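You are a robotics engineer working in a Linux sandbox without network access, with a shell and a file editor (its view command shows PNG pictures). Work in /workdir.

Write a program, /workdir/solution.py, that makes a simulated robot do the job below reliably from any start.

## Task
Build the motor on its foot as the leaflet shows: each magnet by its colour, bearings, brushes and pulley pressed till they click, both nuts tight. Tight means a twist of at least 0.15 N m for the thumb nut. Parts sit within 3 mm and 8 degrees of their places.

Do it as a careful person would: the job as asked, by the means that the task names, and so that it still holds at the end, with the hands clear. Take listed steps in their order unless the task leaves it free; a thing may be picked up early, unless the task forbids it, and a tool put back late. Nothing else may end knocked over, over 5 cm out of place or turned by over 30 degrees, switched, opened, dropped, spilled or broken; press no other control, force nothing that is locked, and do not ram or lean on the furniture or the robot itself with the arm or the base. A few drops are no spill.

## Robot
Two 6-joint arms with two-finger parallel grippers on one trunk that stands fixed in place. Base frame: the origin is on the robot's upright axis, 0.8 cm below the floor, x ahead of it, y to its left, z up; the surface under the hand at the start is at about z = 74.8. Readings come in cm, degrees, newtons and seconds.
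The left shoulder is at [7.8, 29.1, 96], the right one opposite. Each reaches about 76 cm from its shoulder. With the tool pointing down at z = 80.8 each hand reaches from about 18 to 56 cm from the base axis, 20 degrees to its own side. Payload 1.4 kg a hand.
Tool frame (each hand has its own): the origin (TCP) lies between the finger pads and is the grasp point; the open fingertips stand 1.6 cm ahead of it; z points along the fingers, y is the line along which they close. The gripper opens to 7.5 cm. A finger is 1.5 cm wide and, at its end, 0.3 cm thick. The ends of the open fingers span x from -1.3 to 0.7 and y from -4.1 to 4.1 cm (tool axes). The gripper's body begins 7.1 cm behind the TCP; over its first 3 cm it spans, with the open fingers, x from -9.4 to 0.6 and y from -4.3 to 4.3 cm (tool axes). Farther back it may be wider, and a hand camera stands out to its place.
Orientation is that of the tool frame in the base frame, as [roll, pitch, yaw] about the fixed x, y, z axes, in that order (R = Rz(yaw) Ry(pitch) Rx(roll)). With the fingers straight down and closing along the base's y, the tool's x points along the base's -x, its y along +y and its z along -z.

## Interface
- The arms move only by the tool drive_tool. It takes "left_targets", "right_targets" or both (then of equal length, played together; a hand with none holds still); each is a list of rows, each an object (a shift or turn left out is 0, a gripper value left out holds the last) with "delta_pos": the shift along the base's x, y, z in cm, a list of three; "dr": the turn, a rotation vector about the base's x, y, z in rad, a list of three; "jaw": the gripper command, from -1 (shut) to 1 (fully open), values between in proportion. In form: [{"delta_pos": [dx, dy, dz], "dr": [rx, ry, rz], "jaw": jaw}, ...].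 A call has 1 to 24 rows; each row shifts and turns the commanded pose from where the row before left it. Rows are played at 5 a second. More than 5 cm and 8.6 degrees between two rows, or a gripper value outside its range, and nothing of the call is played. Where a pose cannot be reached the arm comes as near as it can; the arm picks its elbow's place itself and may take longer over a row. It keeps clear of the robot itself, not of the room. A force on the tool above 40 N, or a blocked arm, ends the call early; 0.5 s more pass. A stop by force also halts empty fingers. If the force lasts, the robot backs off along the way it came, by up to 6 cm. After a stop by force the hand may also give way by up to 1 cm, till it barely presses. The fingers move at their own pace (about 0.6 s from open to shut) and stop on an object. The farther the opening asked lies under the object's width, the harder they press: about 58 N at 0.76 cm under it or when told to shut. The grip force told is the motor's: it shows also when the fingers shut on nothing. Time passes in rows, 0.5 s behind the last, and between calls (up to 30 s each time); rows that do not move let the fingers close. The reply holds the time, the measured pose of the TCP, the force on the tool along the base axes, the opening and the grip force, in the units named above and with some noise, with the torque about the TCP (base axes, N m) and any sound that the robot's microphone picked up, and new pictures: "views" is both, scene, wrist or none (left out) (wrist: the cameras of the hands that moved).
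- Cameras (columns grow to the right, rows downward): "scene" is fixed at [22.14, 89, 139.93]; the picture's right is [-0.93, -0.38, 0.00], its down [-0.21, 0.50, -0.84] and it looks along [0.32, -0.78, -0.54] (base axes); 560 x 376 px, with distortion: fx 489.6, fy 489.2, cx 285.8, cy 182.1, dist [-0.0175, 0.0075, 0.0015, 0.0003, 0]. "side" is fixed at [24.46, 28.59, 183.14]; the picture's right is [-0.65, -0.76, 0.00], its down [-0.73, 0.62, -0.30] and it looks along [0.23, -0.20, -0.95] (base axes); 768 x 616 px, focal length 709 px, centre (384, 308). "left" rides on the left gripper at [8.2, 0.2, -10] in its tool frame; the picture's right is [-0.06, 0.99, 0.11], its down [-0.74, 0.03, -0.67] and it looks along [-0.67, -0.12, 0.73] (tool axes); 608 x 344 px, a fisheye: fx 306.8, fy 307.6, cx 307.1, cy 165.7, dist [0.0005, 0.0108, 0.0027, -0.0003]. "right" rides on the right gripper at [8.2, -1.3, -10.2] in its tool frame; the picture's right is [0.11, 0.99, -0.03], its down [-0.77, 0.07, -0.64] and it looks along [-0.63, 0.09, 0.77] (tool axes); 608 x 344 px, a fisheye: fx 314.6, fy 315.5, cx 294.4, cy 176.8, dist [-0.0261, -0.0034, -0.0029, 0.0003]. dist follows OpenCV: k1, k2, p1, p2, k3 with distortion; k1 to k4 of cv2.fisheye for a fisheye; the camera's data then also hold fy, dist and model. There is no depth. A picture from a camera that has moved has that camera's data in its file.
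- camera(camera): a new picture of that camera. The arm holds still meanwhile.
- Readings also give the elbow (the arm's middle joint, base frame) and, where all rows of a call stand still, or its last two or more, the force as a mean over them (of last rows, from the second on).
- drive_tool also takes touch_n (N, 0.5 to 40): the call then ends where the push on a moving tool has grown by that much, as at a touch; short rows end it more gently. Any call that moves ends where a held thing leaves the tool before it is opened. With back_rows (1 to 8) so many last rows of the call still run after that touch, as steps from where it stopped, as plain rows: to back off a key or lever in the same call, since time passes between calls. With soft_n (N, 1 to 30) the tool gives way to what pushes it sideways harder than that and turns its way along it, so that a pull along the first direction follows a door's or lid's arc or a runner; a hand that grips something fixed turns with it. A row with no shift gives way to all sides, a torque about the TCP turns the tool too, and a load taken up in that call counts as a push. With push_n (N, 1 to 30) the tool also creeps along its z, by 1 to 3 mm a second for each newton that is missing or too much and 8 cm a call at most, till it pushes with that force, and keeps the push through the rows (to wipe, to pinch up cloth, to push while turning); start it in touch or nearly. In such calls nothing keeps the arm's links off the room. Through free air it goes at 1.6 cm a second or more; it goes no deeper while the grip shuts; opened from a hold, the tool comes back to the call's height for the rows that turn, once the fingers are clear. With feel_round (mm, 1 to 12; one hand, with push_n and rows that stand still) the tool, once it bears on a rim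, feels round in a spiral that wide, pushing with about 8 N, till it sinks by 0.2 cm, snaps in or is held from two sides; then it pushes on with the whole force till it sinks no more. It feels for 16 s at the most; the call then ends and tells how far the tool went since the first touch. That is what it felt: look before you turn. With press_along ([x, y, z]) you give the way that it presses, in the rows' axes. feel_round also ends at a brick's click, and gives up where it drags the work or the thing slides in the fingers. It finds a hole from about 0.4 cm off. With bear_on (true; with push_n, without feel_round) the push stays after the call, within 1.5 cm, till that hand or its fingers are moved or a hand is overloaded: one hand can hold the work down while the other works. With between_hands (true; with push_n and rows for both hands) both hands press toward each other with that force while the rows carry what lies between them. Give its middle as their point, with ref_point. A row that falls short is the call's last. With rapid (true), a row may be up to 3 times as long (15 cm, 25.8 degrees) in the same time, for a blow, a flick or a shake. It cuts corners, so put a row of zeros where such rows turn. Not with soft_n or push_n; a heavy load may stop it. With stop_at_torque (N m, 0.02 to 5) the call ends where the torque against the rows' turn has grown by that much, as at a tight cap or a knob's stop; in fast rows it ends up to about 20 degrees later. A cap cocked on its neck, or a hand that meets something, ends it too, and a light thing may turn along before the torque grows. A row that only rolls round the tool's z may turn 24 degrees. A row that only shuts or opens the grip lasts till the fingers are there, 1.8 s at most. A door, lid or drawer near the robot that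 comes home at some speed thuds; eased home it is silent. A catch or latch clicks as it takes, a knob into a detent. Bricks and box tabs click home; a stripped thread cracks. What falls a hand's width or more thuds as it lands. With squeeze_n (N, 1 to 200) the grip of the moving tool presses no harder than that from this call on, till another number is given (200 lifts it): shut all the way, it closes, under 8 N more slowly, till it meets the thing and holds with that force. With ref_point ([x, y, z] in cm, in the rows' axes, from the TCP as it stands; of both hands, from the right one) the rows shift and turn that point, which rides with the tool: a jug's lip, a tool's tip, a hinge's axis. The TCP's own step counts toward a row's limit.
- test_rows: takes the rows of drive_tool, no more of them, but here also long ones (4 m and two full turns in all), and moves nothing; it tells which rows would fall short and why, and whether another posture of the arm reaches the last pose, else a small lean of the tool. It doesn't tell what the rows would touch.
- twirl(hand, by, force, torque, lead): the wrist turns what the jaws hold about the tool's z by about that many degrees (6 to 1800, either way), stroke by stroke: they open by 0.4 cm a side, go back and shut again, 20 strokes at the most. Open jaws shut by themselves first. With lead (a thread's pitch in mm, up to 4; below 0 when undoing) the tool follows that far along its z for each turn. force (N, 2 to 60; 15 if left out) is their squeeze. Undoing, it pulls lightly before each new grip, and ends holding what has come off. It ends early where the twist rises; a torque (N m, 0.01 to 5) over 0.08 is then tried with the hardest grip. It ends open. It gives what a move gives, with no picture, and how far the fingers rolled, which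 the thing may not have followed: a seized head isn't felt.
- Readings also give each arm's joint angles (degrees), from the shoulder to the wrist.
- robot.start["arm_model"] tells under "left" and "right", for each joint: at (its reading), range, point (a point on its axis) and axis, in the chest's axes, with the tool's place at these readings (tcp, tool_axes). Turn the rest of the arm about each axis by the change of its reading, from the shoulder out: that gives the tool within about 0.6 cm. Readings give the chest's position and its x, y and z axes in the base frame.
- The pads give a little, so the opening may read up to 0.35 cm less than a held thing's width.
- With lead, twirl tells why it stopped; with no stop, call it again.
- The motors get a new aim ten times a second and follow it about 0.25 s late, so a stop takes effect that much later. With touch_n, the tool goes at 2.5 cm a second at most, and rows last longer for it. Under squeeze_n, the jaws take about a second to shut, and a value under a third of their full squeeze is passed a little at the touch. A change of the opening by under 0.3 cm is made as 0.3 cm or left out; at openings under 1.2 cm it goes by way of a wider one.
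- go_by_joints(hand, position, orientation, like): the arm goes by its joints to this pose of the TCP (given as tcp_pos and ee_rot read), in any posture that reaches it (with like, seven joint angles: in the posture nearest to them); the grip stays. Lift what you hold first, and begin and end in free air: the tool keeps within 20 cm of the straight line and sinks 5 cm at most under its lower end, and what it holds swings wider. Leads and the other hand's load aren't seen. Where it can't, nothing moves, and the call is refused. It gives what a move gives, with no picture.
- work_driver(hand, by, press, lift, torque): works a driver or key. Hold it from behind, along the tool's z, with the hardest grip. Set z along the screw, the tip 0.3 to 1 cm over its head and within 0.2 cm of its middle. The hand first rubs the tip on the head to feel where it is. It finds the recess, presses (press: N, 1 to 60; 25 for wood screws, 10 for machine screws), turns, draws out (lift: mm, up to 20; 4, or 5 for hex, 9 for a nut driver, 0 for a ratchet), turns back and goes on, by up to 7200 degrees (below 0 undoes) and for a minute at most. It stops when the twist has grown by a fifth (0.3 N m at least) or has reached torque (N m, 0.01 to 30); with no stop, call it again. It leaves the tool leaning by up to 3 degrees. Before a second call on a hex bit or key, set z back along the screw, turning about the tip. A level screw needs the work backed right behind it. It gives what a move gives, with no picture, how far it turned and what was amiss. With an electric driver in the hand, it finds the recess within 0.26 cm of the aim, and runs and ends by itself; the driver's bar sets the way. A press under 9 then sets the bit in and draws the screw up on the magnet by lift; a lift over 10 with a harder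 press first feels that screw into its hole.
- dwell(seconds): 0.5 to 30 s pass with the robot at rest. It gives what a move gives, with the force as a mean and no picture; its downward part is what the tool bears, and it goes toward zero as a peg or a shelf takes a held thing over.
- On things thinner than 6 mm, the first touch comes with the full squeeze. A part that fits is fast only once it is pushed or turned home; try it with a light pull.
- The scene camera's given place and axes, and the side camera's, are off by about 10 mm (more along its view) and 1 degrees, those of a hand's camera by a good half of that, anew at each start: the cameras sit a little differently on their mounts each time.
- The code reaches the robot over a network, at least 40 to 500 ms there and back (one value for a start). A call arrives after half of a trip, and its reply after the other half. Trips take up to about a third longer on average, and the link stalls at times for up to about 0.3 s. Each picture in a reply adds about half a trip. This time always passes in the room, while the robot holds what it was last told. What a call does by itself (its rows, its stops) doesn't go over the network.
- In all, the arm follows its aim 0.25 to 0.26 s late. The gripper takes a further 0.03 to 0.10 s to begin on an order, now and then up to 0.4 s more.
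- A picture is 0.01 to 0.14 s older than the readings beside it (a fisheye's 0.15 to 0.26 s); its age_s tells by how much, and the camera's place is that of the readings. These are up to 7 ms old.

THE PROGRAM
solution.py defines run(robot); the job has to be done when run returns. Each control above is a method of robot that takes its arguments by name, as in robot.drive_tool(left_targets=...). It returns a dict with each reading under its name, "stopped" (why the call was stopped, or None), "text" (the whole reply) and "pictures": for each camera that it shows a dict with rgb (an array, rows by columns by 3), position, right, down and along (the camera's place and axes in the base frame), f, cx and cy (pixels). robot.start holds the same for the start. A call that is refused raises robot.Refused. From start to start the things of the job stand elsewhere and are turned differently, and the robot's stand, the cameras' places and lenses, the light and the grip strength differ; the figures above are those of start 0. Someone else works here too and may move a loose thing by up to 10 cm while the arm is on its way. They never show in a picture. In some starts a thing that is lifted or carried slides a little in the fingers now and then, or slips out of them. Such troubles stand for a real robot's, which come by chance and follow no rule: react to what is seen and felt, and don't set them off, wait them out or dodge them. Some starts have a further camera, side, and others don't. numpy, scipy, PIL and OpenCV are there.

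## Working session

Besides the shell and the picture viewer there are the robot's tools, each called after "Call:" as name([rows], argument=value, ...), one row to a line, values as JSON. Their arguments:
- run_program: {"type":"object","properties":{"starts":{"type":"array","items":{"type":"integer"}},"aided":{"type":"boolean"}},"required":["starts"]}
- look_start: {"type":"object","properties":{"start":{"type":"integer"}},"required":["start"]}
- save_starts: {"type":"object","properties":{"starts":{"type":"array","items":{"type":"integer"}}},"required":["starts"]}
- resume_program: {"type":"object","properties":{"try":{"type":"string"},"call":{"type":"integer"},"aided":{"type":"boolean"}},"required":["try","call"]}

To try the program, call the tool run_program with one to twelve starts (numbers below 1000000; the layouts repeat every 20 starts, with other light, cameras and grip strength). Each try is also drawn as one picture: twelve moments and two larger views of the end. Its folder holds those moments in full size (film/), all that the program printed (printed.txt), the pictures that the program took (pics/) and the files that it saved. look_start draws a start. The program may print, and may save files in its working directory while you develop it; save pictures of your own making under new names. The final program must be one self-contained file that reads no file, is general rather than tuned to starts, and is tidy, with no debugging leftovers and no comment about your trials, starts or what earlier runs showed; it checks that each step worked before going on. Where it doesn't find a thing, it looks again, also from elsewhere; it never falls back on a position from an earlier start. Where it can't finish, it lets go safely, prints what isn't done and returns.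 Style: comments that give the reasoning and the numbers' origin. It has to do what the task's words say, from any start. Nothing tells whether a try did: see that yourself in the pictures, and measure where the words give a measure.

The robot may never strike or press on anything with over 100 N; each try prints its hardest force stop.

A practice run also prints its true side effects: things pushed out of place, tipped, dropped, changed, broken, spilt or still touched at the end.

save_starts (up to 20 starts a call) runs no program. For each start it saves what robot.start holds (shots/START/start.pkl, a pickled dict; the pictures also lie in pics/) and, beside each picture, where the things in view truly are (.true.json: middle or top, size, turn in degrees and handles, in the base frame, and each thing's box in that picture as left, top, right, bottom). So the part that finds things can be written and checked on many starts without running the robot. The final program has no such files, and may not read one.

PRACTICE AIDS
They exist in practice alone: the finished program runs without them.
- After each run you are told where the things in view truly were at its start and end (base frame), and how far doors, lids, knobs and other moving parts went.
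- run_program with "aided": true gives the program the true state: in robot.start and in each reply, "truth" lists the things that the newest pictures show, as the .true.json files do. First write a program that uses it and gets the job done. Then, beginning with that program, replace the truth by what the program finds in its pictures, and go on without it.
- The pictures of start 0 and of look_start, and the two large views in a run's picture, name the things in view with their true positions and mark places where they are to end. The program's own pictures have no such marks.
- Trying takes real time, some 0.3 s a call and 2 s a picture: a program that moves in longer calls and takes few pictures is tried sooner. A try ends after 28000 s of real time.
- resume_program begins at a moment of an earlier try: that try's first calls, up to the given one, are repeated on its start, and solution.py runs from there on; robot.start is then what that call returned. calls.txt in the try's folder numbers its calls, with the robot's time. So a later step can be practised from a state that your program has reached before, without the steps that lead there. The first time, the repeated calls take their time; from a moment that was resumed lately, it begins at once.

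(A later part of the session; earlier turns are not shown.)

```bash
cd /workdir && cat src/m_job.py exp/full.py exp/dev.py exp/aid.py
```

```text
# ---------------------------------------------------------------- the job

SHAFT_TOP, STUD_TOP = 10.88, 9.55
TRIES = 6


def heading(arm, near):
    return near + signed_angle(-compass(near)[0], arm.tool()[:3, 0], UP)


class Job(Fitter):
    def on(self, kind, x=0.0, y=0.0, z=0.0, turn=0.0):
        """A pose given in the axes and nominal lengths of a part of the motor."""
        return self.fitted(kind).T @ pose(about(UP, turn), np.array([x, y, z]) * self.scale)

    def fitted(self, kind):
        return next(body for body in self.motor if body.kind == kind)

    def bring(self, kind, seats, rise, liking=little_lean):
        """Fetches a part and holds it 2 cm above where its way into one of the seats begins, rise above that seat.

        The chosen seat is returned as a function, since it moves along when the motor is pushed.
        """
        foot, bodies = self.motor[0], [body for body in self.loose() if body.kind == kind]
        if not bodies:
            raise Failure(f"no {kind} is found")
        body = min(bodies, key=lambda body: np.linalg.norm(body.T[:2, 3] - seats[0, :2, 3]))
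        arm = self.fetch(body, seats, rise * self.scale, liking)
        seat = inverse(foot.T) @ self.best_goal(arm, seats, liking(arm, seats @ inverse(arm.hold)), rise * self.scale)
        self.go(arm, shifted(foot.T @ seat @ inverse(arm.hold), (rise * self.scale + 2) * UP))
        self.look_at_motor(arm)
        return arm, body, lambda: foot.T @ seat

    def lead(self, arm, seat, kind, *mouth, depth=0.15, home=False):
        """Leads the held part, turned as in its seat, through a point of a part of the motor."""
        target = self.fitted(kind)
        self.enter(arm, lambda: pose(seat()[:3, :3], target.world(mouth)), target, depth, seat() if home else None)

    def find_parts(self):
        if not self.table.weight.any():
            self.take_stock(self.survey())
        self.look_again()
        if not self.motor:
            raise Failure("no foot is found")

    def place_foot(self):
        foot = self.motor[0]
        for limit, content in ((3, 1.0), (10, 2.0), (30, 4.0), (30, 6.0)):
            if awkwardness(self.arms, foot.T) < content:
                return
            t0 = time.time()
            drag = Drag(self.room, self.arms, foot, limit, self.rng)
            say("drag", "%.1f" % drag.cost, drag.way[-1][:2, 3], "%.0f" % signed_angle(np.eye(3)[0], drag.way[-1][:3, 0], UP), "w %.1f" % drag.grasp.width, [b.kind for b in drag.blockers], "%.0fs" % (time.time() - t0))
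            if awkwardness(self.arms, drag.way[-1]) > awkwardness(self.arms, foot.T) - 1:
                continue
            self.put_aside(drag.blockers, drag.balls)
            arm = drag.grasp.arm
            if self.room.arm_gaps(arm, arm_balls(arm, drag.angles, OPEN)).min() < 2:
                self.go(arm.other, HOME)
            self.pinch(drag.grasp)
            stopped = arm.follow(arm.line(*drag.way[1:] @ inverse(arm.hold)), 1.2, free=False)
            say("  dragged", stopped, arm.force, difference(arm.tool() @ arm.hold, drag.way[-1]) * [57, 57, 57, 1, 1, 1])
            self.let_go(arm, 1.5, 3)
            foot.T = resting(foot, self.table.z)
            self.find_motor()

    def fit_lower_bearing(self):
        arm, body, seat = self.bring("bearing", spun(self.on("foot", z=1.73)), 0.45)
        clicks = self.clicks()
        self.lead(arm, seat, "foot", 0, 0, 2.2, depth=0.1)
        self.let_go(arm, 0.6, 1.5)
        self.click_home(body, seat, clicks, 0.8, 1.3)

    def try_magnet(self, arm, seat):
        """Rubs the held magnet over its seat, and tells whether it snaps on; it does so within about half a millimetre."""
        clicks, point = self.clicks(), np.array([0, 2, 0]) * self.scale
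        for _ in range(2):
            self.offer(arm, seat, self.motor[0], point, 0.05)
            if self.clicks() <= clicks:
                self.look_at_motor(arm)
                say("  magnet at", apply(arm.held.T, point) - apply(seat(), point), difference(arm.held.T, seat())[:3] * 57, tr(arm.held.kind))
                arm.wiggle()
            if self.clicks() <= clicks:
                self.look_at_motor(arm, 0.1)
                say("  magnet at", apply(arm.held.T, point) - apply(seat(), point), difference(arm.held.T, seat())[:3] * 57)
                # Should it snap on as it leaves, this pull is too weak to lift the foot.
                self.slide(arm, 0.7 * UP, 0.3, free=False)
            if self.clicks() > clicks:
                return True
        return False

    def fit_magnet(self, kind, turn):
        """A magnet's ends look alike, but it only snaps on one way up. If it stays loose, it is turned end for end."""
        for last in (False, False, True):
            arm, body, seat = self.bring(kind, self.on("foot", z=1.6, turn=turn)[None], 0.1, needed_lean)
            if self.try_magnet(arm, seat):
                break
            if last:
                self.offer(arm, seat, self.motor[0])
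                break
            # Let go 12 degrees short of lying, it sinks flat.
            sides = self.placings(body, [pose(about([1, 0, 0], tilt)) for tilt in (-78, 78)])
            stops = np.vstack([sides, self.stops(body)])
            self.set_down(arm, stops, 3 * stops[:, 2, 2])
            if upright(body):
                self.set_down(self.fetch(body, sides, 0.0, any_lean), sides)
            body.tried, body.T = True, reversed_pose(body, body.T)
        self.let_go(arm, 0.8, 3)
        self.verify(arm, body, seat())

    def fit_armature(self):
        arm, body, seat = self.bring("armature", spun(self.on("foot", z=1.8)), 2.7)
        self.lead(arm, seat, "foot", 0, 0, 4.5)
        self.lead(arm, seat, "foot", 0, 0, 2.5, depth=0.05, home=True)
        self.let_go(arm, 2.2, 4.5)
        self.verify(arm, body, seat())

    def onto_shaft(self, kind, height):
        arm, body, seat = self.bring(kind, spun(self.on("armature", z=height)), SHAFT_TOP - height)
        self.lead(arm, seat, "armature", 0, 0, SHAFT_TOP, home=True)
        return arm, body, pose(seat()[:3, :3], self.on("armature", z=height)[:3, 3])

    def fit_spacer(self):
        arm, body, seat = self.onto_shaft("spacer", 5.08)
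        self.let_go(arm, 1.4, 6)
        self.verify(arm, body, seat)

    def fit_can(self):
        arm, body, seat = self.bring("can", spun(self.on("foot", z=1.6)), 10.8)
        arm.follow(arm.line(shifted(seat() @ inverse(arm.hold), 7.3 * self.scale * UP)), 1.2)
        self.look_at_motor(arm)
        self.lead(arm, seat, "armature", 0, 0, 5.08)
        self.lead(arm, seat, "foot", 0, 0, 6.0, home=True)
        self.let_go(arm, 2, 7)
        self.verify(arm, body, seat())

    def fit_shield(self):
        arm, body, seat = self.bring("shield", spun(self.on("foot", z=7.78), 2), 4.9)
        self.lead(arm, seat, "armature", 0, 0, SHAFT_TOP)
        # The shield draws the shaft upright, but for the play in its hole.
        for kind, height in (("armature", 1.8), ("spacer", 6.88)):
            self.fitted(kind).T = self.on("foot", z=height)
        self.lead(arm, seat, "foot", 0, 0, STUD_TOP, home=True)
        self.let_go(arm, 2, 5)
        self.verify(arm, body, seat())
        self.sway = 0.7

    def fit_upper_bearing(self):
        clicks = self.clicks()
        arm, body, _ = self.onto_shaft("bearing", 7.1)
        self.let_go(arm, 0.6, 1.5)
        self.click_home(body, lambda: self.on("shield", z=0.84), clicks, 0.8, 1.3)
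        self.sway = 0.25

    def fit_brush(self, y):
        arm, body, seat = self.bring("brush", spun(self.on("shield", y=y, z=-0.82), 2), 1.67, needed_lean)
        clicks = self.clicks()
        self.lead(arm, lambda: shifted(seat(), 0.15 * UP), "shield", 0, y, 0.85, home=True)
        self.bear_down(arm, apply(arm.hold, UP), 26)
        self.let_go(arm, 0.6, 4)
        self.click_home(body, seat, clicks, 2.95, 0.0)

    def stroke(self, arm, nut, x):
        """The headings between which a hand can turn about a stud without touching anything but its nut."""
        headings = np.arange(-200, 201, 5.0)
        free = np.isfinite(rating(self.room, arm, downward(self.motor[0].world([x, 0, 9.15]), headings), 3.4, nut))
        run = max((list(group) for good, group in itertools.groupby(range(len(free)), free.__getitem__) if good), key=len, default=[0])
        return headings[run[-1]], headings[run[0]]

    def swing(self, arm, point, start, end, **options):
        headings = np.linspace(heading(arm, start), end, int(abs(end - start) / 7.5) + 2)[1:]
        if arm.follow(list(arm.kin.solve(downward(point, headings))[0]), 5.0, **options):
            raise Failure("the hand was stopped as it turned")

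    def turn_nut(self, arm, nut, twist, gap=-np.inf):
        """Runs a nut down, stroke by stroke, till it resists with a twist (N m) or only a gap is left under it."""
        x = math.copysign(STUD, self.motor[0].local(nut.T[:3, 3])[0])
        first, last = self.stroke(arm, nut, x)
        if first - last < 45:
            raise Failure("there is no room to turn the nut")
        say("turn nut", x, twist, gap, arm.side, first, last)
        self.go(arm.other, HOME)
        if not arm.held:
            self.go(arm, downward(nut.world([0, 0, 2]), [first])[0], 3.4)
            self.look_at_motor(arm)
        for _ in range(30):
            left = self.fitted("shield").local(nut.T[:3, 3])[2] - 0.85
            if left < gap:
                return
            if not arm.held:
                T = downward(nut.world([0, 0, 0.5]), [first])[0]
                arm.follow(arm.line(T), 0.8)
                arm.trim(T, across=0.2, along=0.15, tilt=4, tries=2)
                arm.grip(0)
            arm.held, felt, out = None, 0.0, []
            now = start = heading(arm, first)
            while now > last and felt < twist:
                to = max(last, now - (360 if left > 0.25 else 20 if felt < 0.1 else 8))
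                self.swing(arm, nut.world([0, 0, 0.5]), now, to, free=False, push=-3 * UP)
                now, felt = to, arm.torque[2] - arm.band(arm.q)[5] * STIFFNESS[5]
                out.append("%.0f/%.0f" % (100 * felt, 17.5 * (abs((arm.command - arm.q)[5]) - arm.band(arm.q)[5])))
            tip = nut.local(apply(arm.tool(), TIP))
            arm.grip(3.4)
            self.slide(arm, 1.5 * UP)
            views = [self.look_at_motor(arm, 0.1)]
            if felt < twist:
                self.swing(arm, nut.world([0, 0, 2]), now, first)
                views.append(self.look_at_motor(arm))
            nut.T = self.on("foot", x, 0, self.motor[0].local(nut.T[:3, 3])[2] - 0.075 * (start - now) / 360)
            fit = Fit([nut], views, spread(0, (0, 0, 0.1)), self.room.without(nut))
            say(" stroke", *out, "tip", tip, "gap %.2f" % (self.fitted("shield").local(nut.T[:3, 3])[2] - 0.85), "%.2f" % fit.support, self.clicks(), tr("shield"))
            if felt >= twist:
                return
        raise Failure("the nut doesn't come tight")

    def start_nut(self, x):
        """Puts a nut on its stud and runs it down nearly to the shield. Tightened alone, it would lever the shield up."""
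        nut = next((body for body in self.motor if body.kind == "nut" and x * self.motor[0].local(body.T[:3, 3])[0] > 0), None)
        if not nut:
            strokes = {arm: self.stroke(arm, None, x) for arm in self.arms}

            def liking(arm, tools):
                first, last = strokes[arm]
                return (lean(tools) / 4) ** 2 + (200 / (first - last + 1)) ** 2 + 8 + 8 * tools[:, :3, 0] @ compass(first - 10)[0]

            arm, nut, seat = self.bring("nut", spun(self.on("foot", x, 0, 9.15)), 0.4, liking)
            self.lead(arm, seat, "foot", x, 0, STUD_TOP)
            self.motor.append(nut)
            self.turners[nut] = arm
        self.turn_nut(self.turners[nut], nut, 0.15, 0.14)

    def tighten_nuts(self):
        for twist in (0.1, 0.25, 0.25):
            for nut, arm in reversed(self.turners.items()):
                self.turn_nut(arm, nut, twist)

    def fit_fan(self):
        arm, body, seat = self.onto_shaft("fan", 7.6)
        self.let_go(arm, 0.7, 3.5)
        self.verify(arm, body, seat @ pose(about(UP, signed_angle(seat[:3, 0], body.T[:3, 0], UP))))

    def fit_pulley(self):
        clicks = self.clicks()
        arm, body, _ = self.onto_shaft("pulley", 9.85)
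        self.bear_down(arm, apply(arm.hold, 0.7 * UP), 29)
        self.let_go(arm, 1, 3)
        self.click_home(body, lambda: self.on("armature", z=9.7), clicks, 1.4, 1.3)

    def free_hands(self):
        """Lays down on the table whatever the hands still hold."""
        for arm in self.arms:
            body = arm.held
            arm.held = None
            arm.grip()
            if body in self.loose() and arm.width > arm.grasp.width - 0.6:
                arm.held = body
                self.go(arm, HOME)
                self.set_down(arm, self.stops(body))
            elif body or arm.reply[arm.side + "_grip_force"] > 5:
                arm.grip(min(arm.width + 1, OPEN))
                if body in self.loose():
                    body.T = arm.tool() @ arm.hold
                    self.forget(body)

    def attempt(self, step, *details):
        for again in range(TRIES):
            try:
                if again:
                    self.free_hands()
                    if self.motor:
                        self.find_motor()
                        self.look_again()
                step(*details)
                return True
            except (Failure, self.robot.Refused) as trouble:
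                say("FAILURE", trouble, [f.name for f in traceback.extract_tb(trouble.__traceback__)][1:], tr(""))
                print(f"Trouble: {trouble}.")
        return False

    def steps(self):
        return [("finding the parts", self.find_parts), ("placing the foot", self.place_foot),
                ("the lower bearing", self.fit_lower_bearing),
                ("the red magnet", self.fit_magnet, "red magnet", 180), ("the blue magnet", self.fit_magnet, "blue magnet", 0),
                ("the armature", self.fit_armature), ("the spacer", self.fit_spacer), ("the can", self.fit_can),
                ("the shield", self.fit_shield), ("the upper bearing", self.fit_upper_bearing),
                ("the first brush", self.fit_brush, WINDOW), ("the second brush", self.fit_brush, -WINDOW),
                ("the first nut", self.start_nut, STUD), ("the second nut", self.start_nut, -STUD),
                ("tightening the nuts", self.tighten_nuts), ("the fan", self.fit_fan), ("the pulley", self.fit_pulley)]

def main(r):
    S=int(os.getcwd().split('_start')[1].split('_')[0]);n,k0=RES.get(S,(0,-1)) if r.start['clock']>0 or 'mock' in os.getcwd() else (0,-1)
    w=resume(r,n,'%02d'%k0) if n else Job(r)
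    for k,(name,*step) in enumerate(w.steps()):
        if k<=k0 or k>LAST: continue
        say('=====',k,name)
        if not w.attempt(*step): print('GAVE UP',name);break
        checkpoint('%02d'%k,w)
    w.free_hands()
    for a in w.arms: w.go(a,HOME,OPEN)

import pickle, time, os, traceback, sys
np.set_printoptions(suppress=True, precision=2, linewidth=200)
class Log:
    def __init__(s, robot):
        s.r = robot; s.log = [("start", {}, robot.start)]; s.start = robot.start; s.Refused = robot.Refused; s.last = robot.start; s.truth=robot.start.get("truth")
    def __getattr__(s, n):
        if n.startswith('__'): raise AttributeError(n)
        f = getattr(s.r, n)
        def g(**k):
            t = time.time()
            o = f(**k); o["wall"] = time.time() - t
            s.log.append((n, k, {a:b for a,b in o.items() if a!='pictures'}))
            if "left_tcp_pos" in o: s.last = o
            if o.get("truth"): s.truth=o["truth"]
            x=[l for l in o["text"].split("\n") if not l.startswith(("left_","right_","clock","chest","left joints","right joints"))]
            if any(x) and n!="camera": say("  TEXT",x,[k for k in o if k not in s.start and 'mean' not in k and 'joints allow' not in k and k!='wall'])
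            return o
        return g
def say(*a):
    with open("say.txt","a") as f: print("#%d t%.0f"%(len(ROBOT.log)-1+BASE,ROBOT.last["clock"]),*a,file=f)
class P(pickle.Pickler):
    def persistent_id(s,o):
        if isinstance(o,Log): return ("robot",)
        if isinstance(o,Shape): return ("shape",[k for k in SHAPES if SHAPES[k] is o][0])
        if isinstance(o,type) and globals().get(o.__name__) is o and o.__module__==Log.__module__: return ("class",o.__name__)
class U(pickle.Unpickler):
    def persistent_load(s,p): return ROBOT if p[0]=="robot" else SHAPES[p[1]] if p[0]=="shape" else globals()[p[1]]
def checkpoint(name,state):
    with open(f"ck_{name}.pkl","wb") as f: P(f).dump(state)
    say("CHECKPOINT",name)
def restore(path): return U(open(path,"rb")).load()
ROBOT=None;BASE=0
def run(robot):
    global ROBOT
    ROBOT = r = Log(robot)
    try: main(r)
    except Exception as e:
        say(traceback.format_exc()); print('CRASH',repr(e)[:150])
    finally: pickle.dump(r.log, open("log.pkl", "wb"))
KIND={'ball bearing':'bearing','black pulley':'pulley','blue magnet':'blue magnet','red magnet':'red magnet','brass spacer':'spacer','cooling fan':'fan','copper armature':'armature','end shield':'shield','motor foot':'foot','parts block':'block','steel motor can':'can','thumb nut':'nut','yellow carbon brush':'brush'}
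def body_of(t,dz,scale):
    k=KIND[t['name']];R=about(UP,t['yaw'])@about([1,0,0],t['tilt']*(-1 if k=='red magnet' else 1))
    b=Body(k,pose(R),scale);b.T[:3,3]=np.array(t['centre'])-b.middle();b.T[2,3]+=t['foot_top_z'][0]+dz-b.corners()[:,2].min();return b

def populate(w,V,truth):
    f=[t for t in truth if t['name']=='motor foot'][0];w.scale=sc=f['size'][0]/12.4;dz=w.table.z-f['foot_top_z'][0]
    w.room.bodies=[body_of(t,dz,sc) for t in truth if t['name'] in KIND and t['centre'][1]<69]
    for b in w.room.bodies:
        vs=sorted([v for v in V if v.shows(v.project(b.middle()[None]))[0]],key=lambda v:np.linalg.norm(v.T[:3,3]-b.middle()))[:3]
        Fit([b],vs,on_table(2,.3),w.room.without(b))
    w.room.map_unknown()
def alltruth(r):
    out=[]
    for _,_,o in r.log:
        for t in o.get('truth') or []:
            if not any(u['name']==t['name'] and np.linalg.norm(np.subtract(u['centre'],t['centre']))<.5 for u in out): out.append(t)
    return out
def part(w,kind,i=0): return [b for b in w.room.bodies if b.kind==kind][i]
def tr(*names): return ' '.join('<%s %s y%d t%d %s>'%(t['name'][-4:],t['centre'][:2],t['yaw'],t['tilt'],t['foot_top_z']) for t in ROBOT.truth or [] if any(n in t['name'] for n in names)).replace(',','')
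def resume(r,run,name):
    import glob
    s=os.getcwd().split('_start')[1].split('_')[0]
    global BASE
    d=f'/workdir/runs/{run:03d}_start{s}';BASE=int([l for l in open(d+'/say.txt') if l.strip().endswith('CHECKPOINT '+name)][-1].split()[0][1:])
    return restore(d+f'/ck_{name}.pkl')

SN=[0]
def snap(w,name):
    SN[0]+=1
    for v in w.views: v.floats=None
    with open(f"snap_{SN[0]:02d}_{name.replace(' ','')}.pkl","wb") as f: P(f).dump((w.views,w.room.bodies,[(a.held,a.hold) for a in w.arms]))

Body.tried=False;Worker.sway=1.5;View.sure=True
```

```bash
cd /workdir && cat src/c_arm.py src/h_grasp.py
```

```text
# ---------------------------------------------------------------- arms

# Degrees that a joint stays behind its command for friction, unloaded and for each N m it bears, and half its gear play.
FRICTION = np.array([[0.4, 0.55, 0.58, 0.75, 0.75, 0.85], [0, 0.11, 0.06, 0.28, 0, 0]])
PLAY = np.array([0.17, 0.08, 0.05, 0.1, 0.13, 0.16])
# N m that a motor gives for each degree between command and reading.
STIFFNESS = np.radians([80.0, 80.0, 80.0, 10.0, 10.0, 10.0])
# Degrees that the two bending wrist joints sag, unread, under the level hand's weight.
SAG = (0.8, 0.35)
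OPEN = 7.5
TIP = np.array([0.03, 0.0, 1.6])
WORKING = np.array([20.0, 35, 100, 45, 90, 0])
HOME = np.array([-20.0, 8, 98, 74, 90, 0])


class Failure(Exception):
    """A step didn't work; the caller looks again and tries anew."""


class Arm:
    def __init__(self, robot, side):
        self.robot, self.side = robot, side
        self.kin = Kinematics(robot.start, side)
        picture = robot.start["pictures"][side]
        self.lens = Lens(picture)
        self.read(robot.start)
        self.stated_mount = inverse(self.reading) @ stated_pose(picture)
        self.mount = self.stated_mount
        self.offset, self.residue, self.slack = np.zeros(6), np.zeros(6), np.zeros(6)
        self.command, self.friction = self.q.copy(), FRICTION
        self.lag_doubt = np.diag(np.r_[0.3 * FRICTION.ravel(), np.zeros(7)] ** 2)
        self.push, self.push_point = np.zeros(3), TIP
        self.other = self.held = self.hold = self.grasp = None
        self.clicks = 0

    def read(self, reply):
        side = self.side
        turn = Rotation.from_euler("xyz", reply[side + "_ee_rot"], degrees=True).as_matrix()
        self.reading = pose(turn, reply[side + "_tcp_pos"])
        self.q = self.kin.refine(np.array(reply[side + "_joint angles"])[list(self.kin.JOINTS)], self.reading)
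        self.width = reply[side + "_grip_width"]
        self.force = np.array(reply.get(side + "_mean force", reply[side + "_contact_force"]))
        self.torque = np.array(reply[side + "_wrist_torque"])
        self.reply = reply

    def bend(self, q):
        """What the true joint angles have beyond the motors' readings q."""
        pitch, swing = math.radians(180 - q[1] - q[2] - q[3]), math.radians(90 - q[4])
        return self.offset + [0, 0, 0, SAG[0] * math.sin(pitch), SAG[1] * math.sin(swing) * math.cos(pitch), 0]

    def angles(self):
        return self.q + self.bend(self.q) - self.slack + self.residue

    def tool(self):
        return self.kin.forward(self.angles())

    def loads(self, q):
        """A row of ones, and one of the N m that the arm's own weight puts on each joint."""
        moments = np.sin(np.radians([q[1], q[1] + q[2] - 13, 180 - q[1] - q[2] - q[3]])) * [7.7, 4.8, 1.3]
        return np.abs([np.ones(6), [0, moments.sum(), moments[1:].sum(), moments[2], 0, 0]])

    def band(self, q):
        return (self.friction * self.loads(q)).sum(0)

    def strain(self, q, force):
        """How far the commands must lie beyond the joints for the hand to exert a force at its push point."""
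        return self.kin.jacobian(q, apply(self.kin.forward(q), self.push_point))[3:].T @ force / 100 / STIFFNESS

    def play(self, commands, jaw=None, push=None, **options):
        """Plays joint commands as rows, while the hand's force goes over to push. Returns why it stopped early, or None."""
        push = self.push if push is None else np.array(push, float)
        for first in range(0, len(commands), 24):
            part = np.array([self.command, *commands[first:first + 24]])
            strains = [self.strain(q, force) for q, force in zip(part, np.linspace(self.push, push, len(part)))]
            twists = [difference(b, a) for a, b in itertools.pairwise(self.kin.forward(part + strains))]
            rows = [{"delta_pos": twist[3:].tolist(), "dr": twist[:3].tolist()} for twist in twists]
            if jaw is not None:
                rows[0]["jaw"] = float(np.clip(2 * jaw / OPEN - 1, -1, 1))
            before = self.q
            self.read(self.robot.drive_tool(**{self.side + "_targets": rows}, **options))
            self.clicks += str(self.reply.get("heard")).count("snap") - str(self.reply.get("heard")).count("pop")
            stopped = self.reply["stopped"] or ("out of reach" if "out of reach" in self.reply["text"] else None)
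            # Each link trails its motor, by up to the play, on the side from which the motor last came.
            came_from = before - self.slack
            for command in () if stopped else part[1:]:
                came_from = np.where(np.abs(command - part[-1]) > 2 * self.band(self.q) + 0.6, command, came_from)
            self.slack = np.clip(self.q - came_from, -PLAY, PLAY)
            # After a stop the robot goes on from where it has got to.
            self.command, self.push = (self.q.copy(), 0 * push) if stopped else (part[-1], push)
            if self.held and self.width < self.grasp.width - 0.6:
                raise Failure(f"the {self.held.kind} slipped out")
            if stopped:
                return stopped
        return None

    def steps(self, corners, step):
        """Joint commands along a polyline from the present command, at most `step` cm of tool travel apart."""
        out, last = [], self.command
        for corner in corners:
            J = max((self.kin.jacobian(q) @ np.radians(corner - last) for q in (last, (last + corner) / 2, corner)),
                    key=lambda twist: np.linalg.norm(twist[3:]))
            count = int(max(np.linalg.norm(J[3:]) / step, np.linalg.norm(J[:3]) * 36 / step,
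                            np.abs(corner - last).max() * 0.5 / step)) + 1
            out += [last + (corner - last) * (i + 1) / count for i in range(count)]
            last = corner
        return out

    def follow(self, corners, step=3.0, free=True, **options):
        """Goes through sets of true joint angles; each command leads its joint by the friction band and the play."""
        start, motor, slack, way, lead = self.q, self.q, self.slack, np.zeros(6), []
        for corner in corners:
            goal = corner - self.bend(corner) - self.residue
            moves = np.abs(goal + slack - motor) > 0.1
            turned = np.where(moves, np.sign(goal + slack - motor), way)
            if (turned != way).any():
                lead.append(motor + turned * self.band(motor))
            way, slack = turned, np.where(moves, turned * PLAY, slack)
            motor = np.where(moves, goal + slack, motor)
            lead.append(motor + way * self.band(motor))
        commands = [self.command] + self.steps(lead, step)
        # The last step is eased out, so that no joint overshoots.
        ending = [commands[-1] + (commands[-2] - commands[-1]) * share for share in (0.35, 0.08, 0)]
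        stopped = self.play(commands[1:-1] + ending, **options)
        if free and not stopped:
            self.learn_lag(np.where(np.abs(self.q - start) > 0.15, way, 0))
        return stopped

    def learn_lag(self, way):
        """A joint that has just moved rests one band behind its command.

        A Kalman filter shares out what differs among the friction, the commanded pose's slow drift and the load's weight.
        """
        offsets = np.c_[np.degrees(np.linalg.inv(self.kin.jacobian(self.q))), self.strain(self.q, UP)]
        H = np.hstack([*map(np.diag, way * self.loads(self.q)), offsets])[way != 0]
        error = (self.command - self.q - way * self.band(self.q))[way != 0]
        P = self.lag_doubt + np.diag(np.repeat([0, 1e-4, 0.012, 0], [12, 3, 3, 1]) ** 2)
        gain = P @ H.T @ np.linalg.inv(H @ P @ H.T + np.diag(0.25 ** 2 + 0.3 * error ** 2))
        step, self.lag_doubt = gain @ error, P - gain @ H @ P
        self.friction = self.friction + step[:12].reshape(2, 6)
        self.command, self.push = self.command - offsets @ step[12:], self.push + step[18] * UP

    def expect_weight(self, doubt):
        self.lag_doubt[18], self.lag_doubt[:, 18], self.lag_doubt[18, 18] = 0, 0, doubt ** 2

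    def line(self, *poses):
        """Joint angles along the straight ways from the tool's pose through the given ones."""
        way = []
        for a, b in itertools.pairwise((self.tool(), *poses)):
            twist = difference(b, a)
            count = int(max(np.linalg.norm(twist[3:]) / 2.0, np.linalg.norm(twist[:3]) / 0.1)) + 1
            way += [moved(a, twist * (i + 1) / count) for i in range(count)]
        corners, margins = self.kin.solve(way)
        if margins.min() < 1:
            raise Failure("a straight move leaves the arm's reach")
        return list(corners)

    def grip(self, opening=None):
        """Sets the opening, and takes off whatever force the hand exerts, by 5 N a row at most."""
        self.expect_weight(0)
        self.play(self.steps([self.q], 2.0) + [self.q] * (int(np.linalg.norm(self.push) / 5) + 2), jaw=opening, push=np.zeros(3))

    def wiggle(self, reach=0.15):
        """Rubs the held part over a square that reaches so many cm each way.

        The last joint, the stiffest at the fingers, shakes it along their closing line while the wrist draws it across.
        """
        J, band = self.kin.jacobian(self.q)[3:] * math.radians(1), self.band(self.q)
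        across = np.r_[0, 0, 0, np.linalg.lstsq(J[:, 3:5], np.cross(UP, self.reading[:3, 1]) * reach, rcond=None)[0], 0]
        drift = np.outer(np.interp(range(1, 24), [0, 6, 17, 23], [0, 1, -1, 0]), across)
        shake = np.outer(np.resize([1, 0, -1, 0], 23), np.eye(6)[5] * (band[5] + reach / np.linalg.norm(J[:, 5])))
        self.play([*self.command + shake + drift + np.sign(np.gradient(drift, axis=0)) * band, self.command])

    def nudge(self, change):
        """Turns motors by fractions of a degree: their commands creep up to where the friction lets go."""
        goal, way = self.q + change, np.sign(change)
        for lead in np.arange(-0.3, 1.2, 0.13):
            if not way.any():
                break
            self.play([goal + way * (self.band(goal) + lead)])
            way = np.where((goal - self.q) * way > 0.09, way, 0)

    def sinking(self, point):
        """How a point of the tool moves for each degree by which the shoulder alone lowers the arm."""
        return self.kin.jacobian(self.angles(), apply(self.tool(), point))[3:, 1] * math.radians(1)

    def trim(self, T, point=TIP, across=0.12, along=0.12, tilt=2.5, tries=3):
        """Brings a point of the tool to where pose T has it, by as few joints as will do.

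        The tolerances are in cm across and along the way on which the shoulder lowers it, and in degrees.
        """
        way, weight = unit(self.sinking(point)), np.eye(6) / math.radians(tilt)
        weight[3:, 3:] = np.eye(3) / across + np.outer(way, way) * (1 / along - 1 / across)
        for _ in range(tries):
            here = self.tool() @ pose(None, point)
            error = weight @ difference(T @ pose(None, point), here)
            J = weight @ self.kin.jacobian(self.angles(), here[:3, 3]) * math.radians(1)
            best, change = error @ error - 0.5, np.zeros(6)
            for used in map(np.array, list(itertools.product((0, 1), repeat=6))[1:]):
                x = np.linalg.lstsq(J * used, error, rcond=None)[0] * used
                # A joint that breaks loose jumps by some 0.15 degrees at least, and lands within about 0.1.
                x = np.sign(x) * np.maximum(np.abs(x), 0.15)
                cost = ((J @ x - error) ** 2).sum() + ((J * used * 0.1) ** 2).sum()
                if cost < best:
                    best, change = cost, x
            if not change.any():
                break
            self.nudge(np.where(change != 0, change + np.sign(change) * PLAY - self.slack, 0))
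        return apply(T, point) - apply(self.tool(), point)

    def believe(self, T):
        """Takes T, which a picture showed, for the tool's true pose."""
        self.residue = self.residue + self.kin.solve(T)[0] - self.angles()
        if self.held:
            self.held.T = T @ self.hold


# ---------------------------------------------------------------- choosing grasps

def compass(*degrees):
    return np.array([about(UP, turn)[:, 0] for turn in degrees])


ANY, ACROSS = compass(*range(0, 360, 3)), compass(*range(75, 106, 5), *range(255, 286, 5))
# Two opposite places on a part that the pads can press, in the part's axes: x and y of the point midway between them,
# the directions in which the fingers may close, the width, and between which heights the fingertips may end.
# A pinch with a skew only serves to bring a part nearer: the pads close up to that many degrees off, and turn it straight.
Pinch = namedtuple("Pinch", "middle ways width low high skew", defaults=[0])
MAGNET_PINCHES = [Pinch((0, 1.35), compass(0, 180), 4.32, 2.6, 3.9), Pinch((0, 2.26), np.array([UP, -UP]), 4.4, 2.2, 2.2)]
PINCHES = {
    "foot": [Pinch((0, 0), ACROSS, 3.54, 1.63, 1.63), *(Pinch((x, 0), ANY, 0.48, 5.0, 6.0, 1) for x in (STUD, -STUD))],
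    "bearing": [Pinch((0, 0), ANY, 2.38, 0.35, 0.35)],
    "red magnet": MAGNET_PINCHES,
    "blue magnet": MAGNET_PINCHES,
    "armature": [Pinch((0, 0), ANY, 0.78, 7.0, 8.5)],
    "spacer": [Pinch((0, 0), ANY, 1.58, 0.2, 0.2)],
    "can": [Pinch((0, 0), ANY, 5.78, 3.8, 4.5)],
    "shield": [Pinch((0, 0), ACROSS, 5.8, 0.2, 0.2), Pinch((0, 0), ANY, 2.86, 0.93, 0.93, 1)],
    "brush": [Pinch((0, 0), compass(0, 180), 1.18, 2.0, 2.3), Pinch((0, 0), compass(90, 270), 0.8, 2.0, 2.3),
              Pinch((0, 0), np.array([UP, -UP]), 2.95, 1.47, 1.47, 12), Pinch((0, 0), compass(0, 180), 1.18, 1.6, 2.3, 40)],
    "nut": [Pinch((0, 0), ANY, 2.16, 0.4, 0.4)],
    "fan": [Pinch((0, 0), compass(*range(0, 360, 45)), 5.0, 0.6, 0.6)],
    "pulley": [Pinch((0, 0), ANY, 2.4, 0.1, 0.1)],
}
WEIGHTS = {"can": 2.0, "armature": 2.4, "shield": 0.8, "red magnet": 0.6, "blue magnet": 0.6}     # N, from volume and material
TWO_ENDED = ("bearing", "spacer", "can", "pulley", "red magnet", "blue magnet")
Grasp = namedtuple("Grasp", "arm body hold width opening way")
TIP_GAP = 0.12                         # fingertips stay this far above what a part lies on


def upright(body):
    return abs(body.T[2, 2]) > 0.7


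def spun(T, count=36):
    return np.array([T @ pose(about(UP, 360 * k / count)) for k in range(count)])


def either_end(body):
    return body.kind in TWO_ENDED and not body.tried


def reversed_pose(body, T):
    """The pose in which a part whose ends are alike fills the same place, end for end."""
    return T @ pose(about([0, 1, 0], 180), [0, 0, 2 * body.shape.middle[2] * body.scale])


def is_round(body):
    return body.kind in ("bearing", "armature", "spacer", "can", "nut", "pulley")


def grounded(body, floor):
    return shifted(body.T, (floor - body.corners()[:, 2].min()) * UP)


def resting(body, floor):
    """The pose into which a body that was let go a little askew settles on a level floor."""
    up = body.T[2, :3]
    flat = np.sign(up) * (np.abs(up) == np.abs(up).max())
    if not upright(body) and is_round(body):
        flat = up
    turn = Rotation.align_vectors([UP], [body.T[:3, :3] @ flat])[0].as_matrix()
    return grounded(body.at(pose(turn, body.middle()) @ shifted(body.T, -body.middle())), floor)


def lean(T):
    """Degrees by which a tool is tilted about its closing line; above 0 the camera's side is the lower one."""
    return np.degrees(np.arctan2(-T[..., 2, 0], -T[..., 2, 2]))


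def downward(tips, headings, leans=0.0):
    """Tool poses with the fingertips at given points; at heading 0 the camera is on the robot's side of the fingers."""
    angles = np.c_[headings, -np.broadcast_to(leans, len(headings))]
    T = np.tile(np.eye(4), (len(headings), 1, 1))
    T[:, :3, :3] = Rotation.from_euler("ZY", angles, degrees=True).as_matrix() * [-1, 1, -1]
    T[:, :3, 3] = tips - T[:, :3, :3] @ TIP
    return T


def trial_grasps(body, floor, rng, count):
    """Tool poses that pinch the body with a level closing line; for each, a row of its pinch's width, skew and way."""
    poses, rows, axis = [np.zeros((0, 4, 4))], [np.zeros((0, 5))], body.T[:3, 2]
    for pinch in PINCHES[body.kind]:
        ways = pinch.ways[np.abs(pinch.ways @ body.T[2, :3]) < 0.2]
        if not len(ways):
            continue
        ways = ways[rng.integers(len(ways), size=count)]
        y = Rotation.from_rotvec(np.outer(rng.uniform(-1, 1, count) * pinch.skew, UP), degrees=True).apply(ways @ body.T[:3, :3].T)
        level = unit(np.cross(UP, y))
        tilt = np.radians(rng.uniform(-50, 65, (count, 1)))
        z = np.cos(tilt) * np.cross(level, y) - np.sin(tilt) * level
        R = np.stack([np.cross(y, z), y, z], -1)
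        heights = rng.uniform(pinch.low, pinch.high, count)
        other_end = rng.random(count) < (axis[2] < 0 if upright(body) else 0.5 * (body.kind in TWO_ENDED))
        heights = np.where(other_end, body.shape.box[1, 2] - heights, heights)
        deepest = body.world(np.c_[np.tile(pinch.middle, (count, 1)), heights])
        if not upright(body):
            deepest[:, 2] = np.maximum(deepest[:, 2] - 1.0, floor + TIP_GAP) + (pinch.skew > 0) * rng.uniform(0, 0.3, count)
        # A tilted finger reaches deepest with a corner.
        corner = np.clip(tilt / math.radians(30), -1, 1)
        origin = deepest - (R @ (TIP + corner * [0.6, 0, 0])[..., None])[..., 0]
        origin[:, 2:] += 0.6 * (1 - np.abs(corner)) * np.abs(np.sin(tilt))
        if not (upright(body) or pinch.skew or body.kind.endswith("magnet")):
            # Once the part is stood up, neither corner may reach below that height.
            ends = body.local(origin[:, None] + (TIP + np.outer([-0.6, 0.6], [1, 0, 0])) @ R.transpose(0, 2, 1))[..., 2]
            origin += np.outer(heights - np.where(other_end, ends.max(1), ends.min(1)), axis * body.scale)
        T = np.tile(np.eye(4), (count, 1, 1))
        T[:, :3, :3], T[:, :3, 3] = R, origin
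        poses.append(T)
        rows.append(np.c_[np.tile([pinch.width * body.scale, pinch.skew], (count, 1)), ways])
    return np.vstack(poses), np.vstack(rows)


def reach_cost(room, arm, poses, rise=0.0):
    """A quick rating of tool poses: by the joints' limits, there and rise cm higher, and the hand's height over the table."""
    hand = hand_balls(arm)
    hand = hand[(hand[:, 0] < -8) | (hand[:, 0] > 7) | (hand[:, 2] > 1.2)]
    heights = poses[:, 2, :3] @ hand[:, :3].T + poses[:, 2, 3:] - hand[:, 3] - needed_room(hand)
    costs, left = np.full(len(poses), np.inf), np.flatnonzero(heights.min(1) > room.table.z)
    margins = arm.kin.solve([poses[left], shifted(poses[left], (rise + 4) * UP)])[1].min(0)
    costs[left] = np.where(margins > 5, 8 / np.maximum(margins, 5), np.inf)
    return costs


def needed_room(hand):
    """The camera steers the fingertips; farther back the hand's doubtful tilt, some 2 degrees, needs room."""
    return 0.045 * np.linalg.norm((hand[:, :3] - TIP)[:, ::2], axis=1)


def arm_room(arm, count):
    need = needed_room(hand_balls(arm))
    return np.r_[need, np.full(count - len(need), 1.5)]


def swollen(arm, balls):
    return balls + np.outer(arm_room(arm, balls.shape[-2]), [0, 0, 0, 1])


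def crowding(room, arm, poses, openings, body, at):
    """How cramped the hand is at tool poses and just above them, with the body at another pose: infinite if it touches."""
    costs, openings, left = np.zeros(len(poses)), np.broadcast_to(openings, len(poses)), np.arange(len(poses))
    for rise in (0, 1.2, 3):
        balls = arm_balls(arm, arm.kin.solve(shifted(poses[left], rise * UP))[0], openings[left], loaded=False)
        need = arm_room(arm, balls.shape[1])
        spare = room.gaps(balls, (body,)) - need
        if at is not None:
            spare = np.minimum(spare, body.at(at).distance(balls[..., :3]) - balls[..., 3] - need)
        costs[left] += np.where(spare.min(1) < 0, np.inf, np.sqrt(np.exp(-np.abs(spare) / (0.15 + need)).sum(1)) / 4)
        left = left[np.isfinite(costs[left])]
        if not len(left):
            break
    return costs


def rating(room, arm, poses, opening, body, rise=0.0):
    """The cost of tool poses by reach and by crowding, where the hand may touch one body."""
    costs = reach_cost(room, arm, poses, rise)
    left = np.flatnonzero(np.isfinite(costs))
    if len(left):
        costs[left] += crowding(room, arm, poses[left], opening, body, None)
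    return costs


def any_lean(arm, tools):
    return (lean(tools) / 70) ** 2


def needed_lean(arm, tools):
    """Leaning far, a hand sees little of what is under it; but a part that was taken lying can't be held otherwise."""
    return np.minimum((lean(tools) / 24) ** 2, 3)


def little_lean(arm, tools):
    return ((lean(tools) - 5) / 12) ** 2


class Transfer:
    """The easiest way to bring a body into one of the goal poses, with changes of grasp at stops on the table.

    Grasps and resting poses form a graph. Its edges are first rated by reach alone; only those on the best way so far
    are tested against the room, till a way is left that has passed.
    """
    HOP = 2.0                          # the cost of taking a part once more, against that of a cramped pose

    def __init__(self, room, arms, body, goals, stops, liking, rise, rng):
        self.room, self.body, self.grasps = room, body, []
        self.poses = np.array([body.T, *stops, *goals])
        self.final = np.arange(len(self.poses)) > len(stops)
        costs = []
        for arm in arms:
            holds, rows = self.holds(arm, goals[0], rng)
            widths, rough, ways = rows[:, 0], rows[:, 1] > 0, rows[:, 2:]
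            skew = np.linalg.norm(np.cross(holds[:, 1, :3], ways), axis=1)
            spare = np.minimum(rng.choice([0.6, 1.0, 1.8, 1.8], len(holds)), OPEN - widths)
            self.grasps += [Grasp(arm, body, *row) for row in zip(holds, widths, widths + spare + 3 * skew, ways)]
            tools = self.poses[:, None] @ np.linalg.inv(holds)
            costs.append([reach_cost(room, arm, T, rise * final) + (liking if final else any_lean)(arm, T) + 0.4 / spare
                          + np.where(rough, np.inf if final and rise else 0.5 + 3 * skew, 0) for T, final in zip(tools, self.final)])
        self.costs = np.hstack(costs) + 0.8
        self.tested = ~np.isfinite(self.costs)
        for _ in range(150):
            way = self.best_way()
            untested = [(p, g) for p, g in way if not self.tested[p, g]]
            if not untested:
                break
            self.test(*untested[0])
        if not way or untested:
            raise Failure(f"no grasp is found for the {body.kind}")
        self.grasp, self.direct, self.goal = self.grasps[way[0][1]], len(way) == 2, self.poses[way[-1][0]]
        # Where the first grasp may end, and what it costs from there on.
        ends = np.isfinite(self.onward) & (self.final == self.direct) & (np.arange(len(self.poses)) > 0)
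        self.ends, self.end_costs = self.poses[ends], self.onward[ends]

    def holds(self, arm, goal, rng):
        body, floor = self.body, self.body.corners()[:, 2].min()
        poses, rows = trial_grasps(body, floor, rng, 3000)
        chosen = rng.permutation(np.flatnonzero(np.isfinite(reach_cost(self.room, arm, poses))))[:200 + 100 * len(PINCHES[body.kind])]
        if not upright(body):
            chosen = np.r_[chosen, rng.permutation(len(poses))[:400]]
        late_poses, late_rows = trial_grasps(body.at(goal), floor, rng, 150)
        return np.vstack([np.linalg.inv(poses[chosen]) @ body.T, np.linalg.inv(late_poses) @ goal]), np.r_[rows[chosen], late_rows]

    def best_way(self):
        """Pairs of pose and grasp, from where the body lies to a goal."""
        self.onward = np.where(self.final, 0.0, np.inf)
        for _ in range(4):
            self.carrying = (self.costs[1:] + self.onward[1:, None]).min(0)
            self.onward = np.where(self.final, 0.0, (self.costs + self.carrying).min(1) + self.HOP)
        way, p = [], 0
        while np.isfinite(self.onward[0]) and not self.final[p]:
            g = (self.costs[p] + self.carrying).argmin()
            way.append((p, g))
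            p = (self.costs[1:, g] + self.onward[1:]).argmin() + 1
            way.append((p, g))
        return way

    def test(self, p, g):
        """Tests one grasp at a pose, and with it the arm's other grasps there."""
        arm = self.grasps[g].arm
        which = [i for i in np.flatnonzero(~self.tested[p]) if self.grasps[i].arm is arm]
        tools = self.poses[p] @ np.linalg.inv([self.grasps[i].hold for i in which])
        openings = np.array([self.grasps[i].opening for i in which])
        self.costs[p, which] += crowding(self.room, arm, tools, openings, self.body, self.poses[p]) - (0.8 if p == 0 else 1.6)
        self.tested[p, which] = True
```

```bash
cd /workdir && cat src/g_room.py && grep -n "POCKET\|\"block\"\|\"brush\"\|\"nut\"" src/d_shapes.py src/i_find.py | cut -c1-260
```

```text
# ---------------------------------------------------------------- keeping clear

def finger_balls():
    """Balls (x, y, z, radius) that fill one finger, its pad at y = 0."""
    balls = []
    for z, radius in ((1.42, .18), (1.0, .2), (0.5, .24), (-0.1, .3), (-0.8, .37), (-1.6, .5), (-2.6, .7), (-4.2, 1.0), (-5.7, 1.25), (-7.0, 1.2)):
        back = np.interp(z, (-3.7, -3.4, -2.2, 1.6), (-9.4, -7.4, -3.8, -0.57))
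        count = int((0.66 - back - 2 * radius) / (1.7 * radius)) + 2
        balls += [[x, radius, z, radius] for x in np.linspace(back + radius, 0.66 - radius, count)]
    return np.array(balls)


def string_of_balls(a, b, radius):
    return np.c_[np.linspace(a, b, int(np.linalg.norm(np.subtract(b, a)) / (1.5 * radius)) + 2)] @ np.eye(3, 4) + [0, 0, 0, radius]


FINGER_BALLS = finger_balls()
PALM_BALLS = np.vstack([string_of_balls([x, -3.3, -8.0], [x, 3.3, -8.0], 1.25) for x in np.linspace(-8.3, -0.5, 5)]
                       + [string_of_balls([-4.4, 0, -11], [-4.4, 0, -17], 3.7)])
LEVERS = np.array([0.8, 0.8, 0.6, 0.35, 0.3, 0.2])                    # cm that a degree of each joint moves the hand
SHELF = np.array([[-30.0, -43.0, 60.0], [18.0, 43.0, 90.0]])         # the robot's own stand, in front of its trunk


def placed(T, balls):
    centres = balls[..., :3] @ np.swapaxes(T[..., :3, :3], -1, -2) + T[..., None, :3, 3]
    return np.concatenate([centres, np.broadcast_to(balls[..., 3:], centres.shape[:-1] + (1,))], -1)


def hand_balls(arm):
    camera = apply(arm.mount, [0, 0, -1.3])
    return np.vstack([FINGER_BALLS, FINGER_BALLS * [1, -1, 1, 1], PALM_BALLS, string_of_balls([0, 0, -12.5], camera, 1.0), [*camera, 1.8]])


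def body_balls(body):
    """Points on a body's hull, about a centimetre apart, as balls without size."""
    corners = body.shape.corners
    corners = corners[np.unique((corners / 0.9).round(), axis=0, return_index=True)[1]]
    return body.world(corners) @ np.eye(3, 4)


def arm_balls(arm, q, width, loaded=True):
    kin, links, hand = arm.kin, arm.kin.links(q), hand_balls(arm)
    if loaded and arm.held:
        hand = np.vstack([hand, body_balls(arm.held.at(arm.hold))])
    slide = np.zeros_like(hand)
    slide[:2 * len(FINGER_BALLS), 1] = np.repeat([0.5, -0.5], len(FINGER_BALLS))
    hand = hand + np.multiply.outer(width, slide)
    return np.concatenate([placed(links[5] @ kin.tool0, hand),
                           placed(links[3], string_of_balls(kin.points[3], kin.points[4] + [2.5, 0, 0], 3.8)),
                           placed(links[2], string_of_balls(kin.points[2] + [2, 0, 4], kin.points[3], 4.2))], -2)


class Room:
    """All that the arms have to keep clear of."""
    ARM_GAP = 3.0                      # nearer than this, the robot refuses to bring its arms together

    def __init__(self, table):
        self.table, self.bodies = table, []
        self.accounted = np.zeros(MAP_SIZE[::-1], bool)
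        self.open = np.full(MAP_SIZE[::-1], 50, np.float32)     # cm to the nearest unknown thing, for each map cell

    def map_unknown(self):
        """Where no picture shows bare table and no known body hides it, something unknown may stand."""
        unseen = self.table.weight == 0
        cells = self.table.points(np.stack(np.meshgrid(*map(np.arange, MAP_SIZE)), -1))
        for body in self.bodies:
            self.accounted |= body.distance(cells + 0.5 * UP) < 1.5
        unseen &= ~self.accounted & ((cells[..., 0] > 40) | (np.abs(cells[..., 1]) > 58))
        unseen = cv2.morphologyEx(unseen.astype(np.uint8), cv2.MORPH_OPEN, disc(2 * GRID))
        self.open = (cv2.distanceTransform(1 - unseen, cv2.DIST_L2, 5) - cv2.distanceTransform(unseen, cv2.DIST_L2, 5)) / GRID + 0.5

    def without(self, *bodies):
        return [body for body in self.bodies if body not in bodies]

    def gaps(self, balls, skip=()):
        """How far each ball is from the table, the robot's stand, the unknown things and the bodies."""
        points, radii = balls[..., :3].reshape(-1, 3), balls[..., 3].ravel()
        height = points[:, 2] - self.table.z
        # Unknown things count as 25 cm high. Ahead of the robot stands the leaflet, which leans back by some 40 degrees.
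        base = points[:, :2] - np.outer(0.5 * height * np.clip((60 - np.abs(points[:, 1])) / 5, 0, 1), [1, 0])
        unknown = np.maximum(sample(self.open, (base - MAP_LOW) * GRID) + 0.15 * height, height - 25)
        shelf = np.linalg.norm(points - np.clip(points, *SHELF), axis=1)
        gaps = np.minimum(np.minimum(height, shelf), unknown) - radii
        for body in self.without(*skip):
            offset = points - body.middle()
            near = np.flatnonzero(np.einsum("ij,ij->i", offset, offset) < (body.shape.radius * body.scale + radii + 2.5) ** 2)
            if len(near):
                gaps[near] = np.minimum(gaps[near], body.distance(points[near], 6) - radii[near])
        return gaps.reshape(balls.shape[:-1])

    def arm_gaps(self, arm, balls):
        other = arm_balls(arm.other, arm.other.angles(), arm.other.width)
        other = other[(other[:, 3] > 1.5) | (np.arange(len(other)) % 4 == 0)]
        return (cdist(balls[..., :3].reshape(-1, 3), other[:, :3]) - other[:, 3]).min(1).reshape(balls.shape[:-1]) - balls[..., 3] - self.ARM_GAP

    def route(self, arm, goal, width):
        """Corners of a short way through free air to the joint angles goal, or None."""
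        start, skip = arm.angles(), (arm.held,)
        width = max(width, arm.width)

        def gaps(balls):
            return np.minimum(self.gaps(balls, skip), self.arm_gaps(arm, balls) + 1.5)

        ends = arm_balls(arm, np.array([start, goal]), width)
        end_gaps = gaps(ends).min(1, keepdims=True)

        def clear(a, b):
            travel = np.linalg.norm(np.diff(arm_balls(arm, np.linspace(a, b, 4), width), axis=0), axis=-1).sum(0).max()
            path = np.linspace(a, b, int(travel / 1.5) + 2)
            for part in (path[2::5], path):
                balls = arm_balls(arm, part, width)
                # 2 cm of room cover the arm's lag; near its ends a way only has to be gaining room.
                need = (end_gaps - 0.3 + 0.05 * np.linalg.norm(balls[:, None] - ends, axis=-1)).min(1)
                if len(part) and (gaps(balls) < np.minimum(need, 2.0)).any():
                    return False
            return True

        if clear(start, goal):
            return [goal]
        rng = np.random.default_rng(0)

        def stations(q):
            T = arm.kin.forward(q)
            lifted, margins = arm.kin.solve([shifted(T, way * far) for way in (UP, -T[:3, 2]) for far in (3, 6, 10, 15)])
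            found = [*lifted[margins > 3], *(q - [0, back, 0, 0, 0, 0] for back in (4, 9, 15, 24))]
            found += [q + (HOME - q) * rng.uniform(0, 1, 6) * [rng.uniform(), 1, 1, 1, 1, 1] for _ in range(14)]
            return [q] + [s for s in found if clear(q, s)]

        def length(*corners):
            return np.linalg.norm(np.diff(corners, axis=0) * LEVERS, axis=1).sum()

        for a, b in sorted(itertools.product(stations(start), stations(goal)), key=lambda pair: length(start, *pair, goal))[1:]:
            if clear(a, b):
                return [q for q in (a, b) if q is not start and q is not goal] + [goal]
        return None
src/d_shapes.py:109:STUD, WINDOW, POCKET, SLOTS = 3.9, 1.95, -4.2, (0.8, 5.0)
src/d_shapes.py:129:    "brush": Shape(Prism("dark", 0, 1.72, oblong(0.8, 0.56)), Prism("yellow", 1.72, 2.95, oblong(1.18, 0.8))),
src/d_shapes.py:130:    "nut": Shape(Prism("brass", 0, 0.4, circle(0.6), circle(0.28)), Prism("brass", 0.4, 1.3, circle(1.08), circle(0.28))),
src/d_shapes.py:137:    "block": Shape(
src/d_shapes.py:139:        Prism("wood", 0, 2.4, oblong(15.0, 6.0), circle(1.75, POCKET), *(oblong(0.9, 0.7, x) for x in SLOTS))),
src/i_find.py:15:KIT = {"foot": ("dark", 1), "block": ("wood", 1), "can": ("steel", 1), "armature": ("copper", 1), "shield": ("light", 1),
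src/i_find.py:17:       "bearing": ("orange", 2), "nut": ("brass", 2), "brush": ("yellow", 2), "spacer": ("brass", 1)}
src/i_find.py:31:    return {"foot": [(up, half), (up, full[12:])], "block": [(up, half), (up, full[12:])], "shield": [(up, half), (over, half)],
src/i_find.py:32:            "magnet": [(side, half), (up, full), (back, half)], "brush": [(side, full), (edge, full), (up, half[::2]), (over, half[::2])],
src/i_find.py:34:            "nut": [(up, [0]), (over, [0]), (side, full[::2])]}.get(kind.split()[-1], [(up, [0]), (side, half)])
src/i_find.py:176:        for block in (body for body in self.known if body.kind == "block" and body.T[2, 2] > 0 and kind == "brush"):
src/i_find.py:177:            places = [block.world([POCKET, 0, 0.6]), *(block.world([x, 0, 0.8]) for x in SLOTS), *(p for p in places if block.distance(p[None])[0] > 0.3)]
```

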